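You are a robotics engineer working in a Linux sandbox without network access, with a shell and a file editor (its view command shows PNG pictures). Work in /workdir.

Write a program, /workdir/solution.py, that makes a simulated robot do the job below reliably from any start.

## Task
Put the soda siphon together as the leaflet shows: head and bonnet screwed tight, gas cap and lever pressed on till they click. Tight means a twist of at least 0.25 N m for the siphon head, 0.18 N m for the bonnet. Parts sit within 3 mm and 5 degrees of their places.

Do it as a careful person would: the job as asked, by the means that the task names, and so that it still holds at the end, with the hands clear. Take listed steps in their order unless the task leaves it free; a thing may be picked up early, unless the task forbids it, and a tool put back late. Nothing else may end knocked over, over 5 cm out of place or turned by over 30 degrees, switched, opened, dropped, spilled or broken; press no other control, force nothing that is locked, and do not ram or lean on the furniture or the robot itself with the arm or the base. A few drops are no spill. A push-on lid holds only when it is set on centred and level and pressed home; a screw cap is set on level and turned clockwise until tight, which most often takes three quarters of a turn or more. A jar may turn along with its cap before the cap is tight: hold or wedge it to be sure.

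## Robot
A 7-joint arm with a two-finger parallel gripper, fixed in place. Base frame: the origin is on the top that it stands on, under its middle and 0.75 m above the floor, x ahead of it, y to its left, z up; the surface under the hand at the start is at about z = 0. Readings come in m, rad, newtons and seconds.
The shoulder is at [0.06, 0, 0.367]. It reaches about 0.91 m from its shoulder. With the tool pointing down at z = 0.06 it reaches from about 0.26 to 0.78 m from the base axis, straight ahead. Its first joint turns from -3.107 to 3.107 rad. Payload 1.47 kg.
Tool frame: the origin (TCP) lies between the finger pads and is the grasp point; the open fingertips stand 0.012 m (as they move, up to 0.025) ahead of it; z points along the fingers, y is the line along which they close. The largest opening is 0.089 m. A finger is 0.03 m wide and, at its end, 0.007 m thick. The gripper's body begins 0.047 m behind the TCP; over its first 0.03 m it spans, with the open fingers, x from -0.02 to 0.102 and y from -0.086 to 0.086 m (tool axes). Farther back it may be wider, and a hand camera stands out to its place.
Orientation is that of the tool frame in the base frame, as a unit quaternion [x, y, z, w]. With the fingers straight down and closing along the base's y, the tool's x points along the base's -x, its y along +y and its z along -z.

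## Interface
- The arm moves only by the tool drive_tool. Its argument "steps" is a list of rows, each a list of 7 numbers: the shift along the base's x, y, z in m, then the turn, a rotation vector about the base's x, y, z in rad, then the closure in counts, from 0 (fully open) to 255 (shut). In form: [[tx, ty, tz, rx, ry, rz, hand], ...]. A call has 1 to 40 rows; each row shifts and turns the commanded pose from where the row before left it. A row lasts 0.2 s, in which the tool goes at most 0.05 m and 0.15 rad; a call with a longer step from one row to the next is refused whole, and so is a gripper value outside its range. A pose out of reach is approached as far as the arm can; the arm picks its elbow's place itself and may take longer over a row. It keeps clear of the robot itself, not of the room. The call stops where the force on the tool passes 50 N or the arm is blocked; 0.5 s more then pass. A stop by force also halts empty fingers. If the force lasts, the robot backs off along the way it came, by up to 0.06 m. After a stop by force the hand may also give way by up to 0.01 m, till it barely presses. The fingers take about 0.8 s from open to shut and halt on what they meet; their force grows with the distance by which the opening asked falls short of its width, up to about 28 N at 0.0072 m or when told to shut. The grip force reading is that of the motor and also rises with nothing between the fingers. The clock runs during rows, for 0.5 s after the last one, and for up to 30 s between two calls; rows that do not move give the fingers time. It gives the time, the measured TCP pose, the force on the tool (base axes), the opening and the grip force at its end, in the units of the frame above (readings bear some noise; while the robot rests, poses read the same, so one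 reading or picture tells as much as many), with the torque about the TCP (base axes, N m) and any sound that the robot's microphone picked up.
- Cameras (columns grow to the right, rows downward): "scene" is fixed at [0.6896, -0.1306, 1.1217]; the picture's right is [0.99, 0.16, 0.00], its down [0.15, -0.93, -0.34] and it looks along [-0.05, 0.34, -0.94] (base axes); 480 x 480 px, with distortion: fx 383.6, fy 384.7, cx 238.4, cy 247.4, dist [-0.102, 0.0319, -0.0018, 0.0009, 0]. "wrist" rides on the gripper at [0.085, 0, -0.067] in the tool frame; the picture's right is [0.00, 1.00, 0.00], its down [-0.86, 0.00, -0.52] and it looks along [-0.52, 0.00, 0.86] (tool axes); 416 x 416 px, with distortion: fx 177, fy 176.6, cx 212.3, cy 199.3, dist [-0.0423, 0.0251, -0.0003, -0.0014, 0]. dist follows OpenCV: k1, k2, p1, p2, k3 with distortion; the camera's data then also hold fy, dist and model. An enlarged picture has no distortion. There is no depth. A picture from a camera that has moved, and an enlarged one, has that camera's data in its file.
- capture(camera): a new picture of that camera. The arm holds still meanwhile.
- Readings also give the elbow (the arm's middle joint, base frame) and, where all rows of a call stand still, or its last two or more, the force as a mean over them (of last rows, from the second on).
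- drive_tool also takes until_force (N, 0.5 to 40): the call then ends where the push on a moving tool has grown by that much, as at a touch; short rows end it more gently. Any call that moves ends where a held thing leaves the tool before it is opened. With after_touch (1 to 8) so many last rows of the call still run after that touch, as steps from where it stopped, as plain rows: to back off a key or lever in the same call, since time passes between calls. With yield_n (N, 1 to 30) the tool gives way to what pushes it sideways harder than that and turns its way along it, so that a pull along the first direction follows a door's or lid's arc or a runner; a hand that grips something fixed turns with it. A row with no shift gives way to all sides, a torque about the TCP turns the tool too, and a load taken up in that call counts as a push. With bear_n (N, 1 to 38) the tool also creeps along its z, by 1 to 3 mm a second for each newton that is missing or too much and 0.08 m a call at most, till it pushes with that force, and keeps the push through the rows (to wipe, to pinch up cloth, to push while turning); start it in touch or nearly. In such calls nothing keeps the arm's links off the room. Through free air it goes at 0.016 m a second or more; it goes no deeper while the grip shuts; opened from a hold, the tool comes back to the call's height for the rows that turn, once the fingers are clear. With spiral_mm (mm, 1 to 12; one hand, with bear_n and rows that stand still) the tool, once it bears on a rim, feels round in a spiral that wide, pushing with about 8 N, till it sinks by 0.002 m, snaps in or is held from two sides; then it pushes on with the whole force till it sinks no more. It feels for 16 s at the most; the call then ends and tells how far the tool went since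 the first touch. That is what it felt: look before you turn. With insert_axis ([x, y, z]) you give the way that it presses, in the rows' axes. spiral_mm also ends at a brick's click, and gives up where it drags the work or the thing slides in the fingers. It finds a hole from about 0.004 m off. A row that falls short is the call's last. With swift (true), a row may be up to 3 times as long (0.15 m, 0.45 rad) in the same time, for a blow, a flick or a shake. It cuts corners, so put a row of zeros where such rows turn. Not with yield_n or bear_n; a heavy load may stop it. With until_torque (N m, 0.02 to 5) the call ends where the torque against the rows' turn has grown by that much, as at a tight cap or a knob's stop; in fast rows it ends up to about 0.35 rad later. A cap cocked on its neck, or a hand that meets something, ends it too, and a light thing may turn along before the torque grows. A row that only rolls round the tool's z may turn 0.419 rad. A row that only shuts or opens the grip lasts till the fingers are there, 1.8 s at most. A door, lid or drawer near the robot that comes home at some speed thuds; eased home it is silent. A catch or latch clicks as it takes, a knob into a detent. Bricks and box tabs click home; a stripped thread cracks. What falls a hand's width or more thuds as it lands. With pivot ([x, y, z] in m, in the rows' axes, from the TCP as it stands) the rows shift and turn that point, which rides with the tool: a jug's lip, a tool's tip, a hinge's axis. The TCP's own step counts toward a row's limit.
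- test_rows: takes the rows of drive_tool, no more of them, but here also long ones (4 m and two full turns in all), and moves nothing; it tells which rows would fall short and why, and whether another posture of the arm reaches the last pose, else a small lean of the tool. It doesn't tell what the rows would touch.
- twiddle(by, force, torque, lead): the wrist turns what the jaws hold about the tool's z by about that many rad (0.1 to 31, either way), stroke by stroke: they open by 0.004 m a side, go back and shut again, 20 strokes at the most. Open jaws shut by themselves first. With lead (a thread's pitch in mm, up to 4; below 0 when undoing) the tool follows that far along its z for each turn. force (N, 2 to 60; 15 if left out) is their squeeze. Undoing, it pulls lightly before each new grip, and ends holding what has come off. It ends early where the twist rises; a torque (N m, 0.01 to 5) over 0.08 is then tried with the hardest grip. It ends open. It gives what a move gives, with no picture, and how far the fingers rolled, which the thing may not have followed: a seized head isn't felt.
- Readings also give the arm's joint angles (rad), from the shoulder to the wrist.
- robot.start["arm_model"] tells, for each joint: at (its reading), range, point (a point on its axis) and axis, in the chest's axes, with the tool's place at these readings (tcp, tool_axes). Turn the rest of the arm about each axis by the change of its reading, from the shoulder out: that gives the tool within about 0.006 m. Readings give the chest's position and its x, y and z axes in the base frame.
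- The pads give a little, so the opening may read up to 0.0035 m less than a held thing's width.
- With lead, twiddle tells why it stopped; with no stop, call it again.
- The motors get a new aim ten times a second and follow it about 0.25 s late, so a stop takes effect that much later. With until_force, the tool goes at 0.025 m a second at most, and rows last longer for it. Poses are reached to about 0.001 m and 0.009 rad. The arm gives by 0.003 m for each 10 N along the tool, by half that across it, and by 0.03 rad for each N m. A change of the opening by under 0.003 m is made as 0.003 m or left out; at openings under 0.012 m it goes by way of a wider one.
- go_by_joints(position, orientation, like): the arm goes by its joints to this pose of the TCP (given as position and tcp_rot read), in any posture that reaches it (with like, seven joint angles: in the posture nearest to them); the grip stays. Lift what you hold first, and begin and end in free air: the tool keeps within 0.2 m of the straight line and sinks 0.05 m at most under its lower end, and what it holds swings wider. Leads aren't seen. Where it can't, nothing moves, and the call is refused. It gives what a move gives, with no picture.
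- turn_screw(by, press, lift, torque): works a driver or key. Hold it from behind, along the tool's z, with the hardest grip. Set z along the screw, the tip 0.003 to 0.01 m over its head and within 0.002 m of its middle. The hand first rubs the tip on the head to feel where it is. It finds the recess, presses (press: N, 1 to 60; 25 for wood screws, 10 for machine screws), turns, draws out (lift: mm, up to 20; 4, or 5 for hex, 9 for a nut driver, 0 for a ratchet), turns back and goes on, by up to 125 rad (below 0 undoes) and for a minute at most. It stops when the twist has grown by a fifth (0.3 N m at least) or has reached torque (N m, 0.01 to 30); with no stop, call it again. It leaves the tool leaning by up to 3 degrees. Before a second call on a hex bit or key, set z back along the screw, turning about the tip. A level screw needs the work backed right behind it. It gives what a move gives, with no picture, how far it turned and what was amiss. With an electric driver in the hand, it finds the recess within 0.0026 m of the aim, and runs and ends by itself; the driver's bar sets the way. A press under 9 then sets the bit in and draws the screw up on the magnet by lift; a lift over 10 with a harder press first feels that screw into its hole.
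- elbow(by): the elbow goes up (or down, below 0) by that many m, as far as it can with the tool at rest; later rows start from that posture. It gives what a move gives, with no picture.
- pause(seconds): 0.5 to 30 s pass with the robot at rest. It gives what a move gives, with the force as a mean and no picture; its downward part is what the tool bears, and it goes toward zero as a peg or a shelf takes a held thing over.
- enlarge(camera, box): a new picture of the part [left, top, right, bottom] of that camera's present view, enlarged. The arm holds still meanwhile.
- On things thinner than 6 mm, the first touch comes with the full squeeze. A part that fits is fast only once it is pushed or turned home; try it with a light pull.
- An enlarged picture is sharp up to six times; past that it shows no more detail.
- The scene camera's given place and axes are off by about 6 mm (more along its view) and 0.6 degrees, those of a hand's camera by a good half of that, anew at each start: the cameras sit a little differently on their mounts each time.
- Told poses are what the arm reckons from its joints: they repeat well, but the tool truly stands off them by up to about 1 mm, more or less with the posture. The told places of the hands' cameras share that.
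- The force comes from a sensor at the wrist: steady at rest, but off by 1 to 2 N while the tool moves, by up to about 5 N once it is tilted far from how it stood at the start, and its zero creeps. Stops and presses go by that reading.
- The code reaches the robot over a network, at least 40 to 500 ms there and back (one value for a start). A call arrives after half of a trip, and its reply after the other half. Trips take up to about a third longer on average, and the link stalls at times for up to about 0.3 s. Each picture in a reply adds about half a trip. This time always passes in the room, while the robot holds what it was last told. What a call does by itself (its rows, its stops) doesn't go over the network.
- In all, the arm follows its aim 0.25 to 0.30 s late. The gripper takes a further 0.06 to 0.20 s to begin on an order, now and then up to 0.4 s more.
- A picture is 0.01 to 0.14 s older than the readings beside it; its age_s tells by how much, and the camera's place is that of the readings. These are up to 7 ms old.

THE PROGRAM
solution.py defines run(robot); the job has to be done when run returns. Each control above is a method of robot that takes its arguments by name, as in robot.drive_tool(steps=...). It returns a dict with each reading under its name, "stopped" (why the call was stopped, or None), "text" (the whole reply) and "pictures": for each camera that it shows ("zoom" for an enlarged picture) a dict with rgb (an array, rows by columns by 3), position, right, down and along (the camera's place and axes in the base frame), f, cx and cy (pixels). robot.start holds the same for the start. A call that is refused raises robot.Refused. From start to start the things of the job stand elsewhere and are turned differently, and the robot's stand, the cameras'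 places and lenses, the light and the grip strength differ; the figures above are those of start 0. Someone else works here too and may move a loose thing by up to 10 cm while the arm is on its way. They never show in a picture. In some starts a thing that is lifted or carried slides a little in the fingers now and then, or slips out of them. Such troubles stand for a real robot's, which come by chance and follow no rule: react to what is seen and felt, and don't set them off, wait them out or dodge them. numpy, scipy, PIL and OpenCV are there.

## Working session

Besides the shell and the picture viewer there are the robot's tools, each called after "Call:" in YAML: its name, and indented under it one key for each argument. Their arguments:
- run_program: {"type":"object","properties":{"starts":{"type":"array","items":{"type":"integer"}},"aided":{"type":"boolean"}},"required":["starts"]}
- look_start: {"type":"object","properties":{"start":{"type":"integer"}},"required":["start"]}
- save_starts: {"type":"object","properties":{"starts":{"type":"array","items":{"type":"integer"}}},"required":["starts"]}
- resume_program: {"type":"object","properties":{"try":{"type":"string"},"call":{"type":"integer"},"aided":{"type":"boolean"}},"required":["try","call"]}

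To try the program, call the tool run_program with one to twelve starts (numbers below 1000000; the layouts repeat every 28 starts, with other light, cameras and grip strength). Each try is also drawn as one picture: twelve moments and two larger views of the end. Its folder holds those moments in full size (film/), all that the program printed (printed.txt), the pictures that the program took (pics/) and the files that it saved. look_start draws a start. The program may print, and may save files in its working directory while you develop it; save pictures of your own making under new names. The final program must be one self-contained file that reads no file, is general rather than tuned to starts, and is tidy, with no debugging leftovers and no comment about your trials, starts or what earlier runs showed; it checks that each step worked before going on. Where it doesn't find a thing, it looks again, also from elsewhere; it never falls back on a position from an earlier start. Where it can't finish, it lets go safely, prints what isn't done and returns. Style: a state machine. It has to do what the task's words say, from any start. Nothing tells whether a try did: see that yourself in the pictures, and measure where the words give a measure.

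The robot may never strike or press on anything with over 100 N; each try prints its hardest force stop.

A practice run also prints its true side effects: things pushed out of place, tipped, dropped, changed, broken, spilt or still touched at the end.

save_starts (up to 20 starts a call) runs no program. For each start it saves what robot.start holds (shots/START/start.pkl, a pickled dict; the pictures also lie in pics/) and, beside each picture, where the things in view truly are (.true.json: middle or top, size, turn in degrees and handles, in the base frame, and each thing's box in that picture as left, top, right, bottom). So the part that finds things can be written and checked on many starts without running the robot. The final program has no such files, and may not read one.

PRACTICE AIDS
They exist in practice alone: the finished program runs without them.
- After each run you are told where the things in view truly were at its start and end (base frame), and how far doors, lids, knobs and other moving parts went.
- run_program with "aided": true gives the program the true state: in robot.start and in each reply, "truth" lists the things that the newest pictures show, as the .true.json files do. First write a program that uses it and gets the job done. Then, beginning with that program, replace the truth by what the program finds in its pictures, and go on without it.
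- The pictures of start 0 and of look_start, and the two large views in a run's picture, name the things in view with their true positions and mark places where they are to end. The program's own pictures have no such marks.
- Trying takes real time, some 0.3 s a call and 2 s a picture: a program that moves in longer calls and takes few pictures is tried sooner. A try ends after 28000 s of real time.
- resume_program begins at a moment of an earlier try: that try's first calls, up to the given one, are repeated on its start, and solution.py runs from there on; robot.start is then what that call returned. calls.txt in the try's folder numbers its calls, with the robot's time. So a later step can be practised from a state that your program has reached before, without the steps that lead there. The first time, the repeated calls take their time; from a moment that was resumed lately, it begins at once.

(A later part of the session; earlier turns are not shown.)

View /workdir/v/a.png

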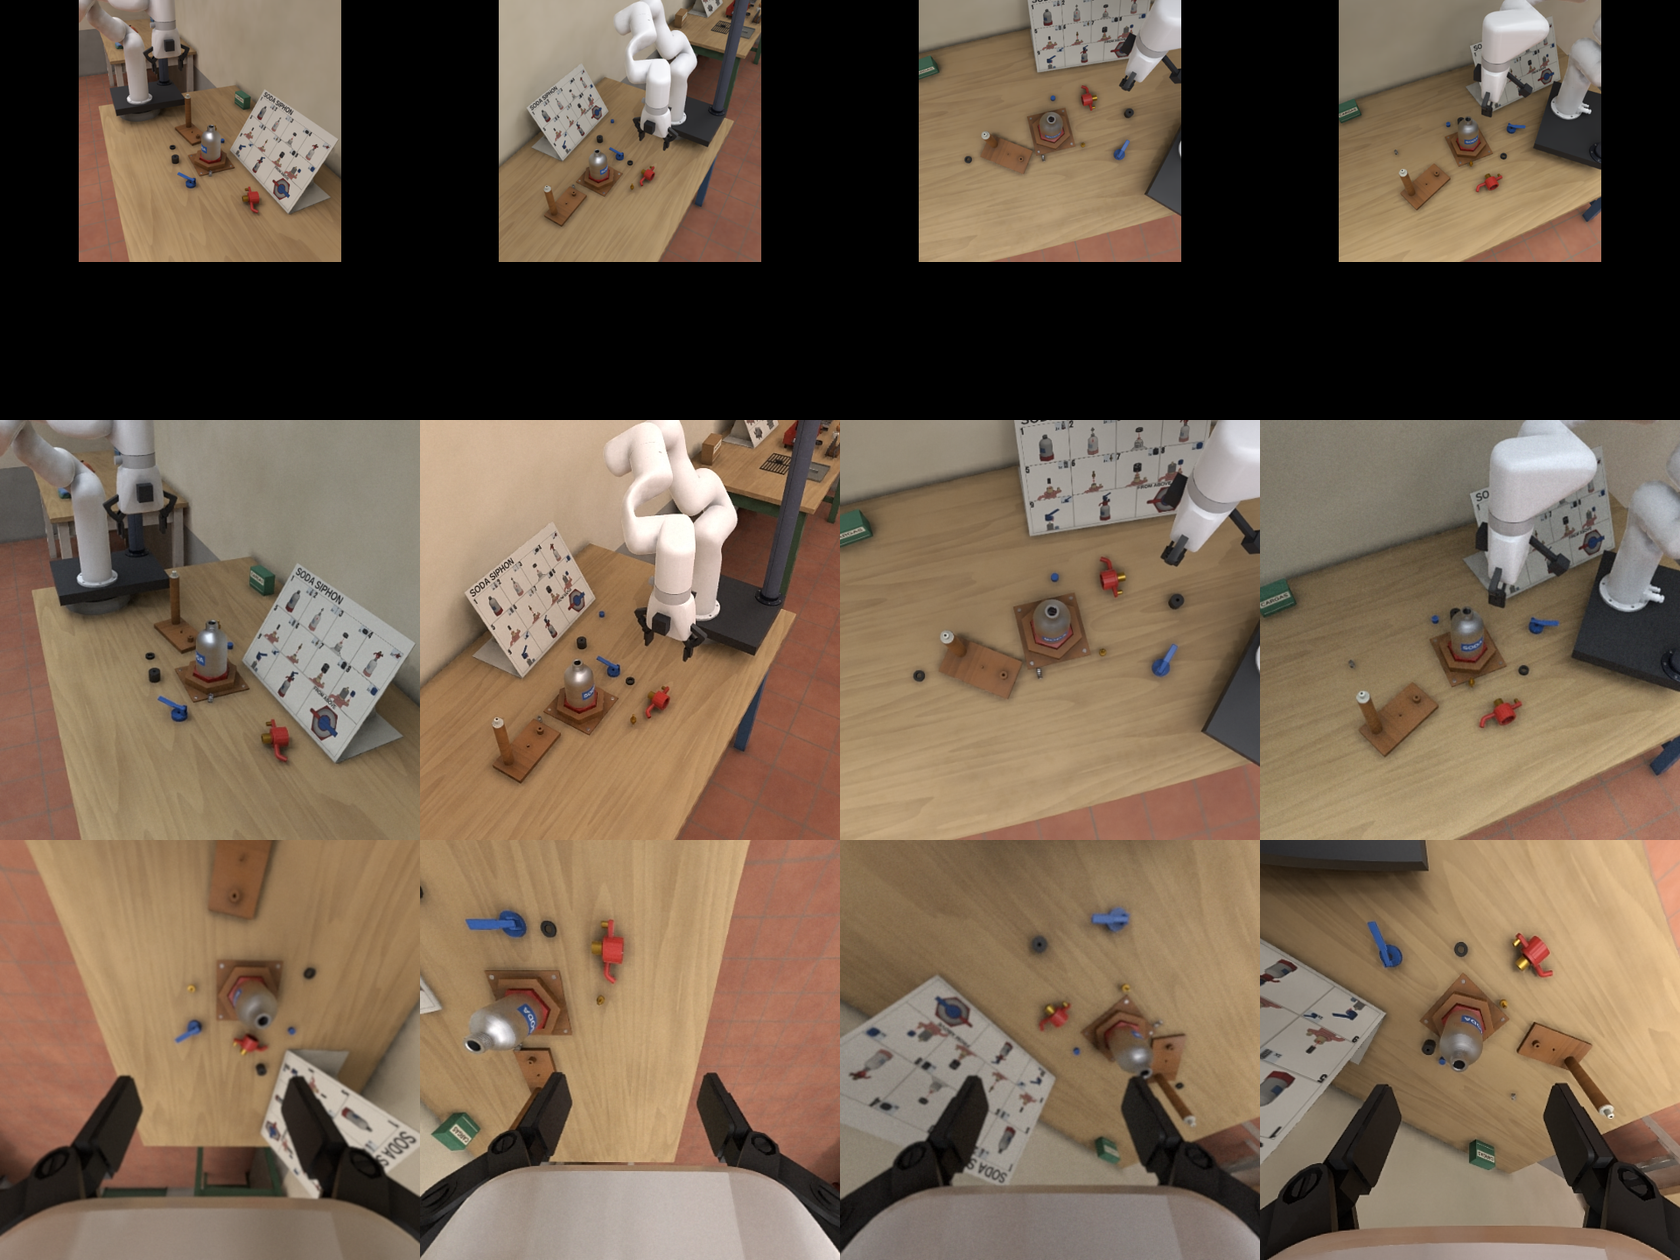

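```bash
cd /workdir && wc -l src/*.py && cat src/a_base.py src/b_sight.py
```

```text
  231 src/a_base.py
  306 src/b_sight.py
  173 src/c_table.py
  325 src/d_arm.py
  158 src/e_plan.py
  462 src/f_job.py
  120 src/z_dev.py
 1775 total
"""Puts the soda siphon together as its leaflet shows.

The hand camera finds every part by its colour and outline. A part that lies, or stands where
the hand cannot come straight down on it, is first stood on a free spot of the table. Each part
is then set in its place by touch, screwed or pressed home, and checked by sight.
Lengths are in metres, except in the shape tables, which are in millimetres.
"""
from dataclasses import dataclass
from enum import Enum, auto
from functools import lru_cache
from itertools import product
from operator import itemgetter

import cv2
import numpy as np
from scipy.ndimage import maximum_filter
from scipy.optimize import least_squares
from scipy.spatial.transform import Rotation

MM = 0.001
X, Y, UP = np.eye(3)
first = itemgetter(0)


class Setback(Exception):
    """A step did not work out; the state machine recovers and goes on with `then`, if given."""

    def __init__(self, reason, then=None):
        super().__init__(reason)
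        self.then = then


# ----------------------------------------------------------------------------- poses

def frame(rotation=np.eye(3), position=(0, 0, 0)):
    pose = np.eye(4)
    pose[:3, :3], pose[:3, 3] = rotation, position
    return pose


def shift(vector):
    return frame(position=vector)


def turn(rotation_vector):
    return frame(Rotation.from_rotvec(rotation_vector).as_matrix())


def inverse(pose):
    return frame(pose[:3, :3].T, -pose[:3, :3].T @ pose[:3, 3])


def placed(pose, points):
    return points @ pose[:3, :3].T + pose[:3, 3]


def raised(pose, height):
    return shift(UP * height) @ pose


def at_height(pose, height):
    return raised(pose, height - pose[2, 3])


def about(centre, motion):
    return shift(centre) @ motion @ shift(-centre)


def turn_between(start, end):
    return Rotation.from_matrix(end[:3, :3] @ start[:3, :3].T).as_rotvec()


def wrapped(angle):
    return (angle + np.pi) % (2 * np.pi) - np.pi


def heading(vector):
    return np.arctan2(vector[1], vector[0])


def level(angle):
    return np.array([np.cos(angle), np.sin(angle), 0.0])


def lean(pose):
    """Angle between the pose's z axis and the vertical."""
    return np.arccos(np.clip(pose[2, 2], -1, 1))


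def flat_distance(a, b):
    return np.hypot(a[0] - b[0], a[1] - b[1])


def looking(position, direction, tilt=0.0):
    """Tool pointing down, its camera looking along the heading `direction`."""
    return shift(position) @ turn(UP * direction) @ turn(Y * (np.pi - tilt))


# ----------------------------------------------------------------------------- shapes
# A shape is a list of convex pieces; a piece is a pair of end faces with matching corners.

def rod(start, end, radius, end_radius=None, sides=32):
    start, end = np.array(start, float), np.array(end, float)
    axis = (end - start) / np.linalg.norm(end - start)
    angles = np.arange(sides)[:, None] * 2 * np.pi / sides
    circle = np.cos(angles) * np.cross(Y, axis) + np.sin(angles) * Y
    return np.array([start + radius * circle, end + (end_radius or radius) * circle]) * MM


def drum(low, high, radius, top_radius=None, x=0, y=0, sides=32):
    return rod((x, y, low), (x, y, high), radius, top_radius, sides)


def box(xs, ys, zs):
    corners = [(xs[0], ys[0]), (xs[1], ys[0]), (xs[1], ys[1]), (xs[0], ys[1])]
    return np.array([[(x, y, z) for x, y in corners] for z in zs]) * MM


def skin(piece, spacing):
    """Points spread over the surface of a piece."""
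    def spread(a, b):
        return np.linspace(a, b, int(np.linalg.norm(b - a, axis=-1).max() / spacing) + 2)

    rims = np.concatenate(spread(piece, np.roll(piece, 1, axis=1))[:-1], axis=1)
    faces = spread(rims, rims.mean(axis=1, keepdims=True))
    points = np.concatenate([spread(*rims).reshape(-1, 3), faces.reshape(-1, 3)])
    return points[np.unique(np.round(points / spacing * 1.5), axis=0, return_index=True)[1]]


@dataclass
class Hold:
    """Section of a part that the fingers can take: round, or flat if `facings` are given."""
    low: float
    high: float
    radius: float
    x: float = 0.0
    facings: tuple = ()     # turns about the axis from a grip that shuts along the part's y


@dataclass(eq=False)
class Thing:
    """Shape with its z along the axis and its origin in the middle of the underside."""
    name: str
    colours: tuple
    pieces: list
    rings: tuple = ()       # circular edges that show from above: height and radius
    mouth: float = 0.0      # radius of the opening in its underside
    rests: tuple = (-UP,)   # directions that can point down when it lies still
    holds: tuple = ()
    grip: float = 0.0       # height of the fingertips in a straight grip from above
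    squeeze: float = 8.0    # by how much less than its width the fingers are asked to open
    round: bool = True

    def __post_init__(self):
        self.corners = np.concatenate([piece.reshape(-1, 3) for piece in self.pieces])
        low, high = self.corners.min(axis=0), self.corners.max(axis=0)
        self.middle = (low + high) / 2
        self.size = np.linalg.norm(self.corners - self.middle, axis=1).max()
        self.girth = max((hold.radius for hold in self.holds if not hold.facings), default=0)
        self.surface = np.concatenate([skin(piece, 4 * MM) for piece in self.pieces])

    def resting(self, down, yaw, spot):
        """Pose in which it rests, `down` pointing down, with its middle over `spot`."""
        down = np.array(down) / np.linalg.norm(down)
        axis = np.cross(down, -UP) if abs(down[2]) < 1 else X
        pose = turn(UP * yaw) @ turn(axis / np.linalg.norm(axis) * np.arccos(-down[2]))
        middle = placed(pose, self.middle)
        return shift(spot - np.array([*middle[:2], self.foot(pose)])) @ pose

    def foot(self, pose):
        return placed(pose, self.corners)[:, 2].min()


@lru_cache(maxsize=None)
def disc(radius):
    return Thing("opening", ("black",), [drum(0, 0.01, radius)])


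RISER = Thing(
    "riser tube", ("grey",),
    [drum(0, 150, 4), drum(150, 153, 13), drum(153, 163.5, 6), drum(163.5, 166, 6, 4)],
    rings=((166, 2.8), (153, 13)), rests=((1, 0, -0.06),),
    holds=(Hold(153, 164, 6), Hold(95, 150, 4)), grip=155)
SEAL = Thing(
    "neck seal", ("grey", "black"), [drum(0, 8, 13)], rings=((8, 6.7),),
    holds=(Hold(0, 8, 13),), grip=1.8, squeeze=2.2)
HEAD = Thing(
    "siphon head", ("red", "brass"),
    [drum(0, 29, 21.8), drum(29, 33, 21), drum(33, 36, 13.6), drum(36, 54, 10.8),
     box((15, 45), (-6.2, 6.2), (18.2, 24.8)), drum(24.8, 36.5, 4.6, x=38),
     rod((-15, 0, 26), (-47.3, 0, 28.8), 5), rod((-47.3, 0, 28.8), (-59.3, 0, 12.5), 5)],
    rings=((54, 10.8),), mouth=16, rests=(-UP, (-0.19, 1, 0), (-0.19, -1, 0), UP),
    holds=(Hold(0, 29, 21.8), Hold(36, 54, 10.8)), grip=12, round=False)
SPRING = Thing(
    "valve spring", ("grey",), [drum(0, 22, 5.9)], rings=((21.5, 4.2),), rests=(-UP, X),
    holds=(Hold(0, 22, 5.8),), grip=14, squeeze=2.6)
PIN = Thing(
    "valve pin", ("brass",),
    [drum(0, 14, 2.9), drum(14, 22, 8), drum(22, 39, 3.5), drum(39, 42, 3.5, 1.8)],
    rings=((42, 1.8),), rests=(-UP, X), holds=(Hold(22, 39, 3.4), Hold(14, 22, 8)), grip=25)
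BONNET = Thing(
    "bonnet", ("grey", "black"), [drum(0, 27, 15.1)],
    rings=((27, 4.3), (27, 15.1)), mouth=11, rests=(-UP, X, UP),
    holds=(Hold(0, 27, 15.4),), grip=9)
CAP = Thing(
    "gas cap", ("blue",), [drum(0, 14, 9), drum(14, 15, 9, 8)], mouth=6,
    rests=(-UP, X, UP), holds=(Hold(0, 15, 9),), grip=9)
LEVER = Thing(
    "soda lever", ("blue",),
    [drum(0, 12.6, 19.4), box((-16.5, -7.7), (-8, 8), (12.6, 33)),
     box((-16.8, 12.3), (-4.9, 4.9), (27, 31)),
     placed(shift((0.0123, 0, 0.029)) @ turn(Y * -0.22), box((0, 43), (-6.4, 6.4), (-2, 2)))],
    mouth=16,
    rests=(-UP, (-0.03, 0.88, 0.47), (-0.03, -0.88, 0.47), (-0.1, 0, 0.99), (-0.99, 0, 0.14)),
    holds=(Hold(16, 26, 8, -12, (0, 180)), Hold(0, 12.6, 19.4), Hold(30, 37, 6.4, 32, (0, 180)),
           Hold(30, 41, 35.6, 19, (90, 270))), grip=14.5, round=False)
PARTS = (RISER, SEAL, HEAD, SPRING, PIN, BONNET, CAP, LEVER)

BORE = disc(9.2)
HOLDER = Thing("holder", (), [drum(5, 26, 72, sides=6)])
POST = Thing("post", (), [drum(14, 168, 14, x=-55, y=15)])
BOTTLE = Thing(
    "bottle", ("brown", "red"),
    [box((-75, 75), (-75, 75), (0, 5)), *HOLDER.pieces, drum(26, 35, 49, sides=6),
     drum(35, 140, 40), drum(140, 152, 33), drum(152, 171, 15)])
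BOARD = Thing(
    "peg board", ("brown",),
    [box((-85, 85), (-45, 45), (0, 14)), *POST.pieces, drum(14, 24, 3.5), drum(14, 31, 10, x=52)])
SIPHON = Thing("finished siphon", (), [drum(0, 245, 65)])
STAND = Thing(
    "robot's stand", (), [box((-160, 128), (-140, 230), (0, 102)), drum(102, 450, 68, x=60)])


# ----------------------------------------------------------------------------- sight

def ramp(value, low, high):
    return np.clip((value - low) / (high - low), 0, 1)


def tint_of(rgb):
    """Log red/green and blue/green ratios, which shadows hardly change."""
    logs = np.log(rgb + 6)
    return logs[..., [0, 2]] - logs[..., [1]]


class Eye:
    """What is learnt about the hand camera: the table's tint in it and its mounting error."""

    def __init__(self):
        self.table_tint = None
        self.mount_error = np.zeros(6)

    def learn_tint(self, views):
        tints = np.concatenate([tint_of(view.rgb[::4, ::4]).reshape(-1, 2) for view in views])
        wooden = (tints[:, 1] < -0.18) & (tints[:, 0] < -tints[:, 1])
        self.table_tint = np.median(tints[wooden] if wooden.any() else tints, axis=0)


class View:
    """One undistorted picture of the hand camera."""

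    def __init__(self, picture, eye):
        self.rgb = cv2.GaussianBlur(picture["rgb"].astype(np.float32), (0, 0), 0.8)
        axes = np.array([picture["right"], picture["down"], picture["along"]]).T
        self.told = frame(Rotation.from_matrix(axes).as_matrix(), picture["position"])
        self.focal, self.centre = picture["f"], np.array([picture["cx"], picture["cy"]])
        self.width, self.eye, self.classes = self.rgb.shape[1], eye, None

    @property
    def pose(self):
        return self.told @ shift(self.eye.mount_error[:3]) @ turn(self.eye.mount_error[3:])

    def pixels(self, local):
        return local[..., :2] / np.maximum(local[..., 2:], MM) * self.focal + self.centre

    def project(self, points):
        return self.pixels(placed(inverse(self.pose), points))

    def shows(self, pixels, border=0):
        return ((pixels >= border) & (pixels <= self.width - 1 - border)).all(axis=-1)

    def colour(self, names):
        """How well each pixel matches any of the named colours, from 0 to 1."""
        if self.classes is None:
            tint = tint_of(self.rgb) - self.eye.table_tint
            warm, rosy = tint @ (0.49, -0.87), tint @ (0.87, 0.49)
            red, blue = ramp(rosy, 0.26, 0.40), ramp(warm, -0.45, -0.60)
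            brown = ramp(rosy, 0.03, 0.08) * (1 - red)
            brass = ramp(rosy, -0.04, -0.12) * ramp(warm, 0.08, 0.25)
            grey = ramp(warm, -0.05, -0.17) * (1 - blue) * ramp(rosy, 0.10, 0.05)
            table = ramp(np.abs(rosy), 0.08, 0.05) * ramp(warm, -0.12, -0.06)
            shade = self.rgb.mean(axis=2)
            classes = dict(red=red, blue=blue, brown=brown, brass=brass, grey=grey, table=table,
                           black=ramp(shade / np.median(shade), 0.55, 0.35))
            self.classes = {name: (255 * share).astype(np.uint8) for name, share in classes.items()}
        return np.minimum(sum(self.classes[name] / np.float32(255) for name in names), 1)


def sample(image, pixels):
    pixels = pixels.astype(np.float32)
    return cv2.remap(image, pixels[..., 0], pixels[..., 1], cv2.INTER_LINEAR,
                     borderMode=cv2.BORDER_REPLICATE)


def mosaic(views, colours, points):
    """A colour's strength at a grid of points in each view; NaN where a view misses them."""
    layers = []
    for view in views:
        pixels = view.project(points)
        layers.append(np.where(view.shows(pixels), sample(view.colour(colours), pixels), np.nan))
    return np.array(layers)


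def mean_seen(layers):
    return np.nansum(layers, axis=0) / np.maximum(np.isfinite(layers).sum(axis=0), 1)


def ground_grid(centre, reach, step, height):
    offsets = np.arange(-reach, reach + step / 2, step)
    xs, ys = np.meshgrid(centre[0] + offsets, centre[1] + offsets, indexing="ij")
    return np.dstack([xs, ys, np.full_like(xs, height)])


def ring_mean(image, inner, outer):
    """Mean over a ring round every cell; the radii are in cells."""
    offsets = np.arange(-int(outer) - 1, int(outer) + 2)
    radii = np.hypot(*np.meshgrid(offsets, offsets))
    kernel = ((radii >= inner) & (radii <= outer)).astype(float)
    return cv2.filter2D(image, -1, kernel / kernel.sum())


def peaks(score, points, least, apart):
    """Points at the score's local maxima, the best first."""
    cells = np.argwhere((score == maximum_filter(score, apart)) & (score > least))
    return [points[i, j] for i, j in sorted(cells, key=lambda cell: -score[tuple(cell)])]


def filled(polygons, size):
    mask = np.zeros((size, size), np.uint8)
    for polygon in polygons:
        corners = cv2.convexHull(np.round(polygon.reshape(-1, 2) * 16).astype(np.int32))
        cv2.fillConvexPoly(mask, corners, 1, shift=4)
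    return mask


def template(mask):
    """Filter that responds to a patch of this shape with nothing round it."""
    band = cv2.dilate(mask, np.ones((7, 7), np.uint8)) - mask
    return mask / mask.sum() - 0.8 * band / band.sum()


def distinct(options, count):
    """The best of (score, pose) options that are turned well apart from each other."""
    chosen = []
    for score, pose in sorted(options, key=first, reverse=True):
        if all(np.linalg.norm(turn_between(pose, other)) > 0.6 for _, other in chosen):
            chosen.append((score, pose))
    return chosen[:count]


def outline(thing, pose, view):
    """Visible edge points of a thing, in its own frame, with their normals in the picture."""
    to_camera = inverse(view.pose) @ pose
    polygons = [view.pixels(placed(to_camera, piece.reshape(-1, 3))) for piece in thing.pieces]
    loops = []
    for piece, polygon in zip(thing.pieces, polygons):
        hull = cv2.convexHull(polygon.astype(np.float32), returnPoints=False).ravel()
        loops.append((piece.reshape(-1, 3)[hull], polygons))
    for height, radius in thing.rings:
        if inverse(to_camera)[2, 3] > height * MM:
            nearer = [polygon for piece, polygon in zip(thing.pieces, polygons)
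                      if piece[..., 2].min() > (height - 0.1) * MM]
            loops.append((drum(height, height + 1, radius)[0], nearer))
    points, normals = [], []
    for loop, covering in loops:
        loop = np.vstack([loop, loop[:1]])
        pixels = view.pixels(placed(to_camera, loop))
        sides = np.diff(pixels, axis=0)
        lengths = np.linalg.norm(sides, axis=1) + 1e-9
        ends = np.cumsum(lengths)
        marks = np.arange(0.5, ends[-1], np.clip(ends[-1] / 40, 2, 6))
        side = np.searchsorted(ends, marks)
        back = ((ends[side] - marks) / lengths[side])[:, None]
        normal = sides[side, ::-1] * (1, -1) / lengths[side, None]
        beside = pixels[side + 1] - sides[side] * back + 2.5 * normal
        keep = view.shows(beside, 4)
        columns, rows = np.round(beside[keep]).astype(int).T
        keep[keep] = filled(covering, view.width)[rows, columns] == 0
        points.append((loop[side + 1] * (1 - back) + loop[side] * back)[keep])
        normals.append(normal[keep])
    return np.concatenate(points), np.concatenate(normals)


def nearest_edges(view, pixels, normals, reach):
    """Offset along each normal to the clearest edge within reach, and that edge's contrast."""
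    steps = np.arange(-np.ceil(reach) - 1.5, np.ceil(reach) + 1.6, 0.5)
    profile = sample(view.rgb, pixels[:, None] + normals[:, None] * steps[:, None])
    ahead, behind = profile[:, 4:], profile[:, :-4]
    shade = ahead.sum(axis=2, keepdims=True) + behind.sum(axis=2, keepdims=True) + 150
    change = (ahead - behind) * 6 / shade
    tone = (ahead + behind + 50) * 3 / shade
    brightening = change.mean(axis=2, keepdims=True)
    contrast = np.sqrt(((change - tone * brightening) ** 2).sum(axis=2)
                       + 0.2 * brightening[..., 0] ** 2)
    steps = steps[2:-2]
    best = (contrast * np.exp(-0.5 * (steps / reach) ** 2))[:, 1:-1].argmax(axis=1) + 1
    before, peak, after = (contrast[np.arange(len(best)), best + i] for i in (-1, 0, 1))
    nudge = (after - before) / np.maximum(2 * (2 * peak - before - after), 1e-6)
    return steps[best] + 0.5 * np.clip(nudge, -1, 1), peak


def fit(thing, guess, views, doubt, reach=2 * MM, above=-1.0, axes=np.eye(3), centre=None):
    """Moves the thing's outline onto the edges in the views.

    `doubt` is the guess's uncertainty in three shifts along `axes` and three turns about
    `centre`; edges lower than `above` are taken as hidden. Returns the pose and the share of
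    the outline that lies on edges.
    """
    centre = placed(guess, thing.middle) if centre is None else centre
    prior, change, pose, support = 1 / np.square(doubt), np.zeros(6), guess, 0.0
    for search in reach * np.array([1, 1, 0.7, 0.5, 0.3, 0.1, 0.1]):
        rows, misses, weights, matched = [], [], [], []
        for view in views:
            points, normals = outline(thing, pose, view)
            points = placed(pose, points)
            points, normals = points[points[:, 2] > above], normals[points[:, 2] > above]
            if len(points) < 8:
                continue
            local = placed(inverse(view.pose), points)
            pixel_size = local[:, 2].mean() / view.focal
            noise = np.hypot(0.3 * MM, 0.6 * pixel_size)
            offsets, contrast = nearest_edges(view, view.pixels(local), normals,
                                              max(search, 2.5 * noise) / pixel_size)
            miss = offsets * pixel_size
            pull = np.c_[normals, -(normals * local[:, :2]).sum(axis=1) / local[:, 2]]
            pull = pull @ view.pose[:3, :3].T
            rows.append(np.c_[pull @ axes, np.cross(points - centre, pull) @ axes])
            misses.append(miss)
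            trust = ramp(contrast, 0.015, 0.06) / (1 + (miss / max(search / 2, noise)) ** 2)
            weights.append(trust * 25 / len(points) / noise ** 2)
            matched.append(np.mean((np.abs(miss) < 1.5 * noise) * ramp(contrast, 0.015, 0.04)))
        if not rows:
            return guess, 0.0
        rows, misses, weights = map(np.concatenate, (rows, misses, weights))
        change += np.linalg.solve(rows.T @ (rows * weights[:, None]) + np.diag(prior),
                                  rows.T @ (weights * misses) - prior * change)
        pose = shift(axes @ change[:3]) @ about(centre, turn(axes @ change[3:])) @ guess
        support = np.mean(matched)
    return pose, support


def guesses(thing, down, views, spot, radius):
    """Poses resting on one side near `spot`, by how well its colour fills their silhouettes."""
    cell = min(thing.size / 12, 3 * MM)
    shifts = ground_grid((0, 0), radius, cell, 0)
    yaws = [0] if thing.round and abs(down[2]) == 1 else np.arange(24) * np.pi / 12
    poses = [thing.resting(down, yaw, spot) for yaw in yaws]
    half = int(1.5 * (thing.size + radius) / cell) + 6
    scores = np.zeros((len(poses), *shifts.shape[:2]))
    for view in views:
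        camera = inverse(view.pose)
        scale = placed(camera, spot)[2] / view.focal / cell
        origin = view.project(spot) * scale - half
        colour = cv2.GaussianBlur(view.colour(thing.colours), (0, 0), 0.5 / scale)
        window = cv2.warpAffine(colour, np.c_[np.eye(2) * scale, -origin], (2 * half, 2 * half))
        moves = (view.project(spot + shifts) - view.project(spot)) * scale
        for score, pose in zip(scores, poses):
            polygons = [view.pixels(placed(camera @ pose, piece)).reshape(-1, 2) * scale - origin
                        for piece in thing.pieces]
            corner = np.floor(np.concatenate(polygons).min(axis=0)) - 4
            size = int((np.concatenate(polygons) - corner).max()) + 5
            inside = filled([polygon - corner for polygon in polygons], size)
            match = cv2.filter2D(window, -1, template(inside), anchor=(0, 0),
                                 borderType=cv2.BORDER_CONSTANT)
            score += sample(match, corner + moves) / len(views)
    found = [(score.max(), shift(shifts.reshape(-1, 3)[score.argmax()]) @ pose)
             for score, pose in zip(scores, poses)]
    return distinct(found, 2)


def mouth_shown(thing, pose, views):
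    """Over 1 if the views that face the underside show the opening in it, under 1 if not."""
    cameras = [placed(inverse(pose), view.pose[:3, 3]) for view in views]
    facing = [view for view, camera in zip(views, cameras)
              if camera[2] < -0.25 * np.linalg.norm(camera)]
    if not thing.mouth or not facing:
        return 1.0
    return 0.4 + 1.6 * fit(disc(thing.mouth), pose, facing, np.repeat([0.3 * MM, 1e-4], 3), MM)[1]


def trust(thing, pose, doubted):
    """Falls from 1 with each of the doubted (thing, pose) pairs that this pose is like."""
    return 0.7 ** sum(other is thing and other_pose[:3, 2] @ pose[:3, 2] > 0.7
                      and np.linalg.norm(placed(other_pose - pose, thing.middle)) < 0.015
                      for other, other_pose in doubted)


def recognise(thing, views, spot, radius, doubted=()):
    """A score from 0 to 1 and the pose of the thing near `spot`, on a surface of that height."""
    views = [view for view in views if view.shows(view.project(spot), 12)]
    sightings = [(0.0, np.eye(4))]
    for down in thing.rests if views else ():
        for likeness, guess in guesses(thing, down, views, spot, radius):
            if likeness > 0.15:
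                tilt = 0.01 if abs(down[2]) == 1 else 0.06
                pose, support = fit(thing, guess, views, (5 * MM, 5 * MM, MM, tilt, tilt, 0.2),
                                    reach=np.clip(thing.size / 8, 2 * MM, 6 * MM))
                usual = 1.0 if down[2] == -1 or thing is HEAD else 0.85
                score = usual * mouth_shown(thing, pose, views) * np.sqrt(likeness) * support
                sightings.append((score, raised(pose, spot[2] - thing.foot(pose))))
    return max(sightings, key=lambda seen: seen[0] * trust(thing, seen[1], doubted))


def calibrate(eye, views, spot):
    """Finds the bottle's bore in each view and, from how they agree, the camera's mounting.

    Returns the middle of the bore, or None if the views do not agree on one.
    """
    sightings = []
    for view in views:
        likeness, guess = guesses(BORE, -UP, [view], spot, 0.025)[0]
        if likeness > 0.4:
            pose, _ = fit(BORE, guess, [view], (3 * MM, 3 * MM, 1e-5, 1e-5, 1e-5, 1e-5), MM)
            sightings.append((view, view.project(pose[:3, 3])))
    if len(sightings) < 0.7 * len(views):
        return None

    def misses(unknowns):
        eye.mount_error = unknowns[:6] * np.repeat([2.5 * MM, 0.005], 3)
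        bore = spot + unknowns[6:] * (0.02, 0.02, 0.5 * MM)
        off = [(view.project(bore) - pixel) * np.linalg.norm(view.told[:3, 3] - bore) / view.focal
               for view, pixel in sightings]
        return np.r_[np.ravel(off) / (0.2 * MM), unknowns]

    solution = least_squares(misses, np.zeros(9), loss="soft_l1", f_scale=2).x
    agreed = np.median(np.abs(misses(solution)[:-9])) < 3
    return spot + solution[6:] * (0.02, 0.02, 0) if agreed else None
```

```bash
cd /workdir && cat src/c_table.py
```

```text
# ----------------------------------------------------------------------------- the table

BORE_HEIGHT = 0.170
POST_HEIGHT = 0.168
RACK = (-0.055, 0.015, 0.018)   # where the riser tube stands in the board's post
UNKNOWN_HEIGHT = 0.28       # the leaflet and whatever else hides the table count as this tall


def bottle_spots(views):
    """Places where a grey column stands on a brown plate with bare table round it."""
    ground = ground_grid((0.5, 0), 0.55, 5 * MM, 0.015)
    plate = mean_seen(mosaic(views, BOTTLE.colours, ground))
    table = mean_seen(mosaic(views, ("table",), ground))
    column = np.mean([mean_seen(mosaic(views, ("grey",), ground + UP * height))
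                      for height in (0.09, 0.12, 0.15)], axis=0)
    score = ring_mean(plate, 9, 14) * ring_mean(table, 22, 27) * ring_mean(column, 0, 4)
    return [np.array([*spot[:2], BORE_HEIGHT]) for spot in peaks(score, ground, 0.1, 15)[:3]]


def find_base(thing, telltale, views, grid, allowed):
    """Pose of a thing by its flat base; a piece on that base tells which way round it is."""
    colour = mean_seen(mosaic(views, thing.colours, grid + UP * thing.pieces[0][1, 0, 2]))
    cell, options = grid[1, 0, 0] - grid[0, 0, 0], []
    half = int(0.11 / cell)
    for yaw in np.radians(np.arange(0, 360, 5)):
        base = placed(turn(UP * yaw), thing.pieces[0])[..., [1, 0]] / cell + half
        score = cv2.filter2D(colour, -1, template(filled([base], 2 * half + 1))) * allowed
        options.append((score.max(), shift(grid.reshape(-1, 3)[score.argmax()]) @ turn(UP * yaw)))
    options = distinct(options, 4)
    doubt = (5 * MM, 5 * MM, 1e-5, 1e-5, 1e-5, 0.1)
    poses = [fit(thing, guess, views, doubt, 5 * MM)[0] for score, guess in options
             if score >= 0.9 * options[0][0]]
    return max(poses, key=lambda pose: fit(telltale, pose, views, np.full(6, MM))[1])


def racked(part, pose):
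    return part is RISER and lean(pose) < 0.3


def showing(part, pose):
    """Middle and radius of what shows of a loose part."""
    if racked(part, pose):
        return placed(pose, UP * 0.16), 0.025
    return placed(pose, part.middle), 1.3 * part.size + 0.006


def racked_riser(guess, views):
    """A score and the pose of the riser tube in the board's post, where only its top shows."""
    pose, support = fit(RISER, guess, views, (4 * MM, 4 * MM, MM, 1e-3, 1e-3, 1e-3), 5 * MM,
                        POST_HEIGHT)
    flange = placed(pose, drum(153, 153.1, 9.5))
    likeness = mean_seen(mosaic(views, RISER.colours, flange)).mean()
    return np.sqrt(likeness) * support, at_height(pose, RACK[2])


def seated(part, guess, views, above=-1.0, play=0.0):
    """Pose of a part on the siphon, which may have turned by `play` since it was held."""
    doubt = (2 * MM, 2 * MM, 2 * MM, 0.005, 0.005, 0.1 if play else 0.03)
    return max((fit(part, guess @ turn(UP * yaw), views, doubt, 3 * MM, above)
                for yaw in np.arange(-play, play + 0.01, 0.15)), key=itemgetter(1))


class Relief:
    """Heights of obstacles on a millimetre grid, each widened by a margin."""
    CORNER, CELLS = np.array([-0.4, -1.0]), (1600, 2000)

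    def __init__(self, prisms, margin):
        self.heights = np.zeros(self.CELLS, np.uint16)
        for polygon, top in sorted(prisms, key=lambda prism: prism[1]):
            corners = [np.round((polygon - self.CORNER)[:, ::-1] / MM).astype(np.int32)]
            cv2.fillPoly(self.heights, corners, round(top / MM))
            cv2.polylines(self.heights, corners, True, round(top / MM), max(1, int(2 * margin / MM)))

    def at(self, points):
        cells = np.round((points[..., :2] - self.CORNER) / MM).astype(int)
        cells = np.clip(cells, 0, np.subtract(self.CELLS, 1))
        return self.heights[cells[..., 0], cells[..., 1]] * MM

    def clearance(self, points):
        return (points[..., 2] - self.at(points)).min(axis=-1)


def prisms_of(pieces, pose):
    corners = [placed(pose, piece.reshape(-1, 3)).astype(np.float32) for piece in pieces]
    return [(cv2.convexHull(points[:, :2].copy())[:, 0], points[:, 2].max()) for points in corners]


class Table:
    """Where everything stands, as made out from pictures taken all round above the bottle."""
    CELL = 2 * MM

    def __init__(self, views, bore):
        self.bore, self.parts = bore, {}
        self.grid = ground_grid(bore, 0.56, self.CELL, 0)
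        coarse = self.grid[::2, ::2]
        away = np.linalg.norm((coarse - bore)[..., :2], axis=2)
        self.fixtures = {STAND: np.eye(4),
                         BOTTLE: find_base(BOTTLE, HOLDER, views, coarse, away < 3 * MM),
                         BOARD: find_base(BOARD, POST, views, coarse, away > 0.11)}
        self.ground = Relief(prisms_of(BOTTLE.pieces[:2], self.fixtures[BOTTLE])
                             + prisms_of(BOARD.pieces[:1], self.fixtures[BOARD]), 0)
        self.map_room(views)

    def map_room(self, views):
        """Marks the bare table, and walls in the large things that hide it."""
        def ever(*colours):
            return np.nan_to_num(mosaic(views, colours, self.grid)).max(axis=0) > 0.5

        def tidied(mask, operation, radius):
            disc = cv2.getStructuringElement(cv2.MORPH_ELLIPSE, (int(2 * radius / self.CELL),) * 2)
            return cv2.morphologyEx(mask.astype(np.uint8), operation, disc)

        bare = tidied(ever("table"), cv2.MORPH_OPEN, 0.008)
        _, labels, stats, _ = cv2.connectedComponentsWithStats(bare)
        self.bare = labels == 1 + stats[1:, cv2.CC_STAT_AREA].argmax()
        self.top = filled([np.argwhere(self.bare)[:, ::-1]], len(self.grid)) > 0
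        floor = tidied(ever("brown", "red", "table") & ~self.top, cv2.MORPH_OPEN, 0.02) > 0
        hidden = ~self.bare & ~floor & (self.ground.at(self.grid) == 0)
        large = tidied(tidied(hidden, cv2.MORPH_OPEN, 0.033), cv2.MORPH_DILATE, 0.015) & hidden
        contours = cv2.findContours(large, cv2.RETR_EXTERNAL, cv2.CHAIN_APPROX_SIMPLE)[0]
        self.unknown = [(self.grid[contour[:, 0, 1], contour[:, 0, 0], :2], UNKNOWN_HEIGHT)
                        for contour in contours]

    def prisms(self, without=None):
        things = {**self.fixtures, **self.parts}
        return self.unknown + [prism for thing, pose in things.items() if thing is not without
                               for prism in prisms_of(thing.pieces, pose)]

    def below(self, point):
        """The spot under `point` on the table, the plate, the holder or the board."""
        return np.array([*point[:2], self.ground.at(point)])

    def vacant(self):
        """Cells in which nothing known stands, not even a screw of the plate."""
        screws = [drum(0, 30, 4, x=x, y=y) for x, y in product((-63, 63), repeat=2)]
        taken = Relief(self.prisms() + prisms_of(screws, self.fixtures[BOTTLE]), 0)
        inland = cv2.distanceTransform(self.top.astype(np.uint8), cv2.DIST_L2, 5) * self.CELL > 0.02
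        return (inland & (Relief(self.unknown, 0.015).at(self.grid) == 0)
                & (taken.at(self.grid) <= self.ground.at(self.grid)))

    def search(self, parts, views, doubted=()):
        """Enters those of the parts that the views show, the surest sightings first."""
        if RISER in parts:
            score, pose = racked_riser(self.fixtures[BOARD] @ shift(RACK), views)
            if score > 0.25:
                self.parts[RISER] = pose
        vacant, sightings = self.vacant(), []
        for part in (part for part in parts if part not in self.parts):
            radius = part.girth * MM / self.CELL
            heights = self.ground.at(self.grid) + min(part.middle[2], 0.015)
            colour = mean_seen(mosaic(views, part.colours, self.grid + UP * heights[..., None]))
            blob = ring_mean(colour, 0, radius) - 0.7 * ring_mean(colour, radius + 4, radius + 9)
            for spot in peaks(blob * vacant, self.grid, 0.08, 13)[:6]:
                score, pose = recognise(part, views, self.below(spot), part.size / 3 + 6 * MM, doubted)
                if score > 0.3:
                    sightings.append((score * trust(part, pose, doubted), part, pose))
        for _, part, pose in sorted(sightings, key=first, reverse=True):
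            if part not in self.parts:
                middle = placed(pose, part.middle)
                if Relief(self.prisms(), 2 * MM).at(middle) < self.ground.at(middle) + 0.016:
                    self.parts[part] = pose

    def free_spots(self, shoulder, count=3):
        """Roomy spots of bare table within easy reach, ahead of the robot if there are any."""
        free = self.bare & (Relief(self.prisms(), 0).at(self.grid) == 0)
        room = cv2.distanceTransform(free.astype(np.uint8), cv2.DIST_L2, 5) * self.CELL
        reach = np.linalg.norm((self.grid - shoulder)[..., :2], axis=2)
        away = np.linalg.norm((self.grid - self.bore)[..., :2], axis=2)
        score = (np.minimum(room, 0.13) - 0.1 * away - np.maximum(np.abs(reach - 0.47) - 0.08, 0)
                 - 0.2 * np.maximum(0.2 - self.grid[..., 0], 0))
        return peaks(score, self.grid, 0, 41)[:count]
```

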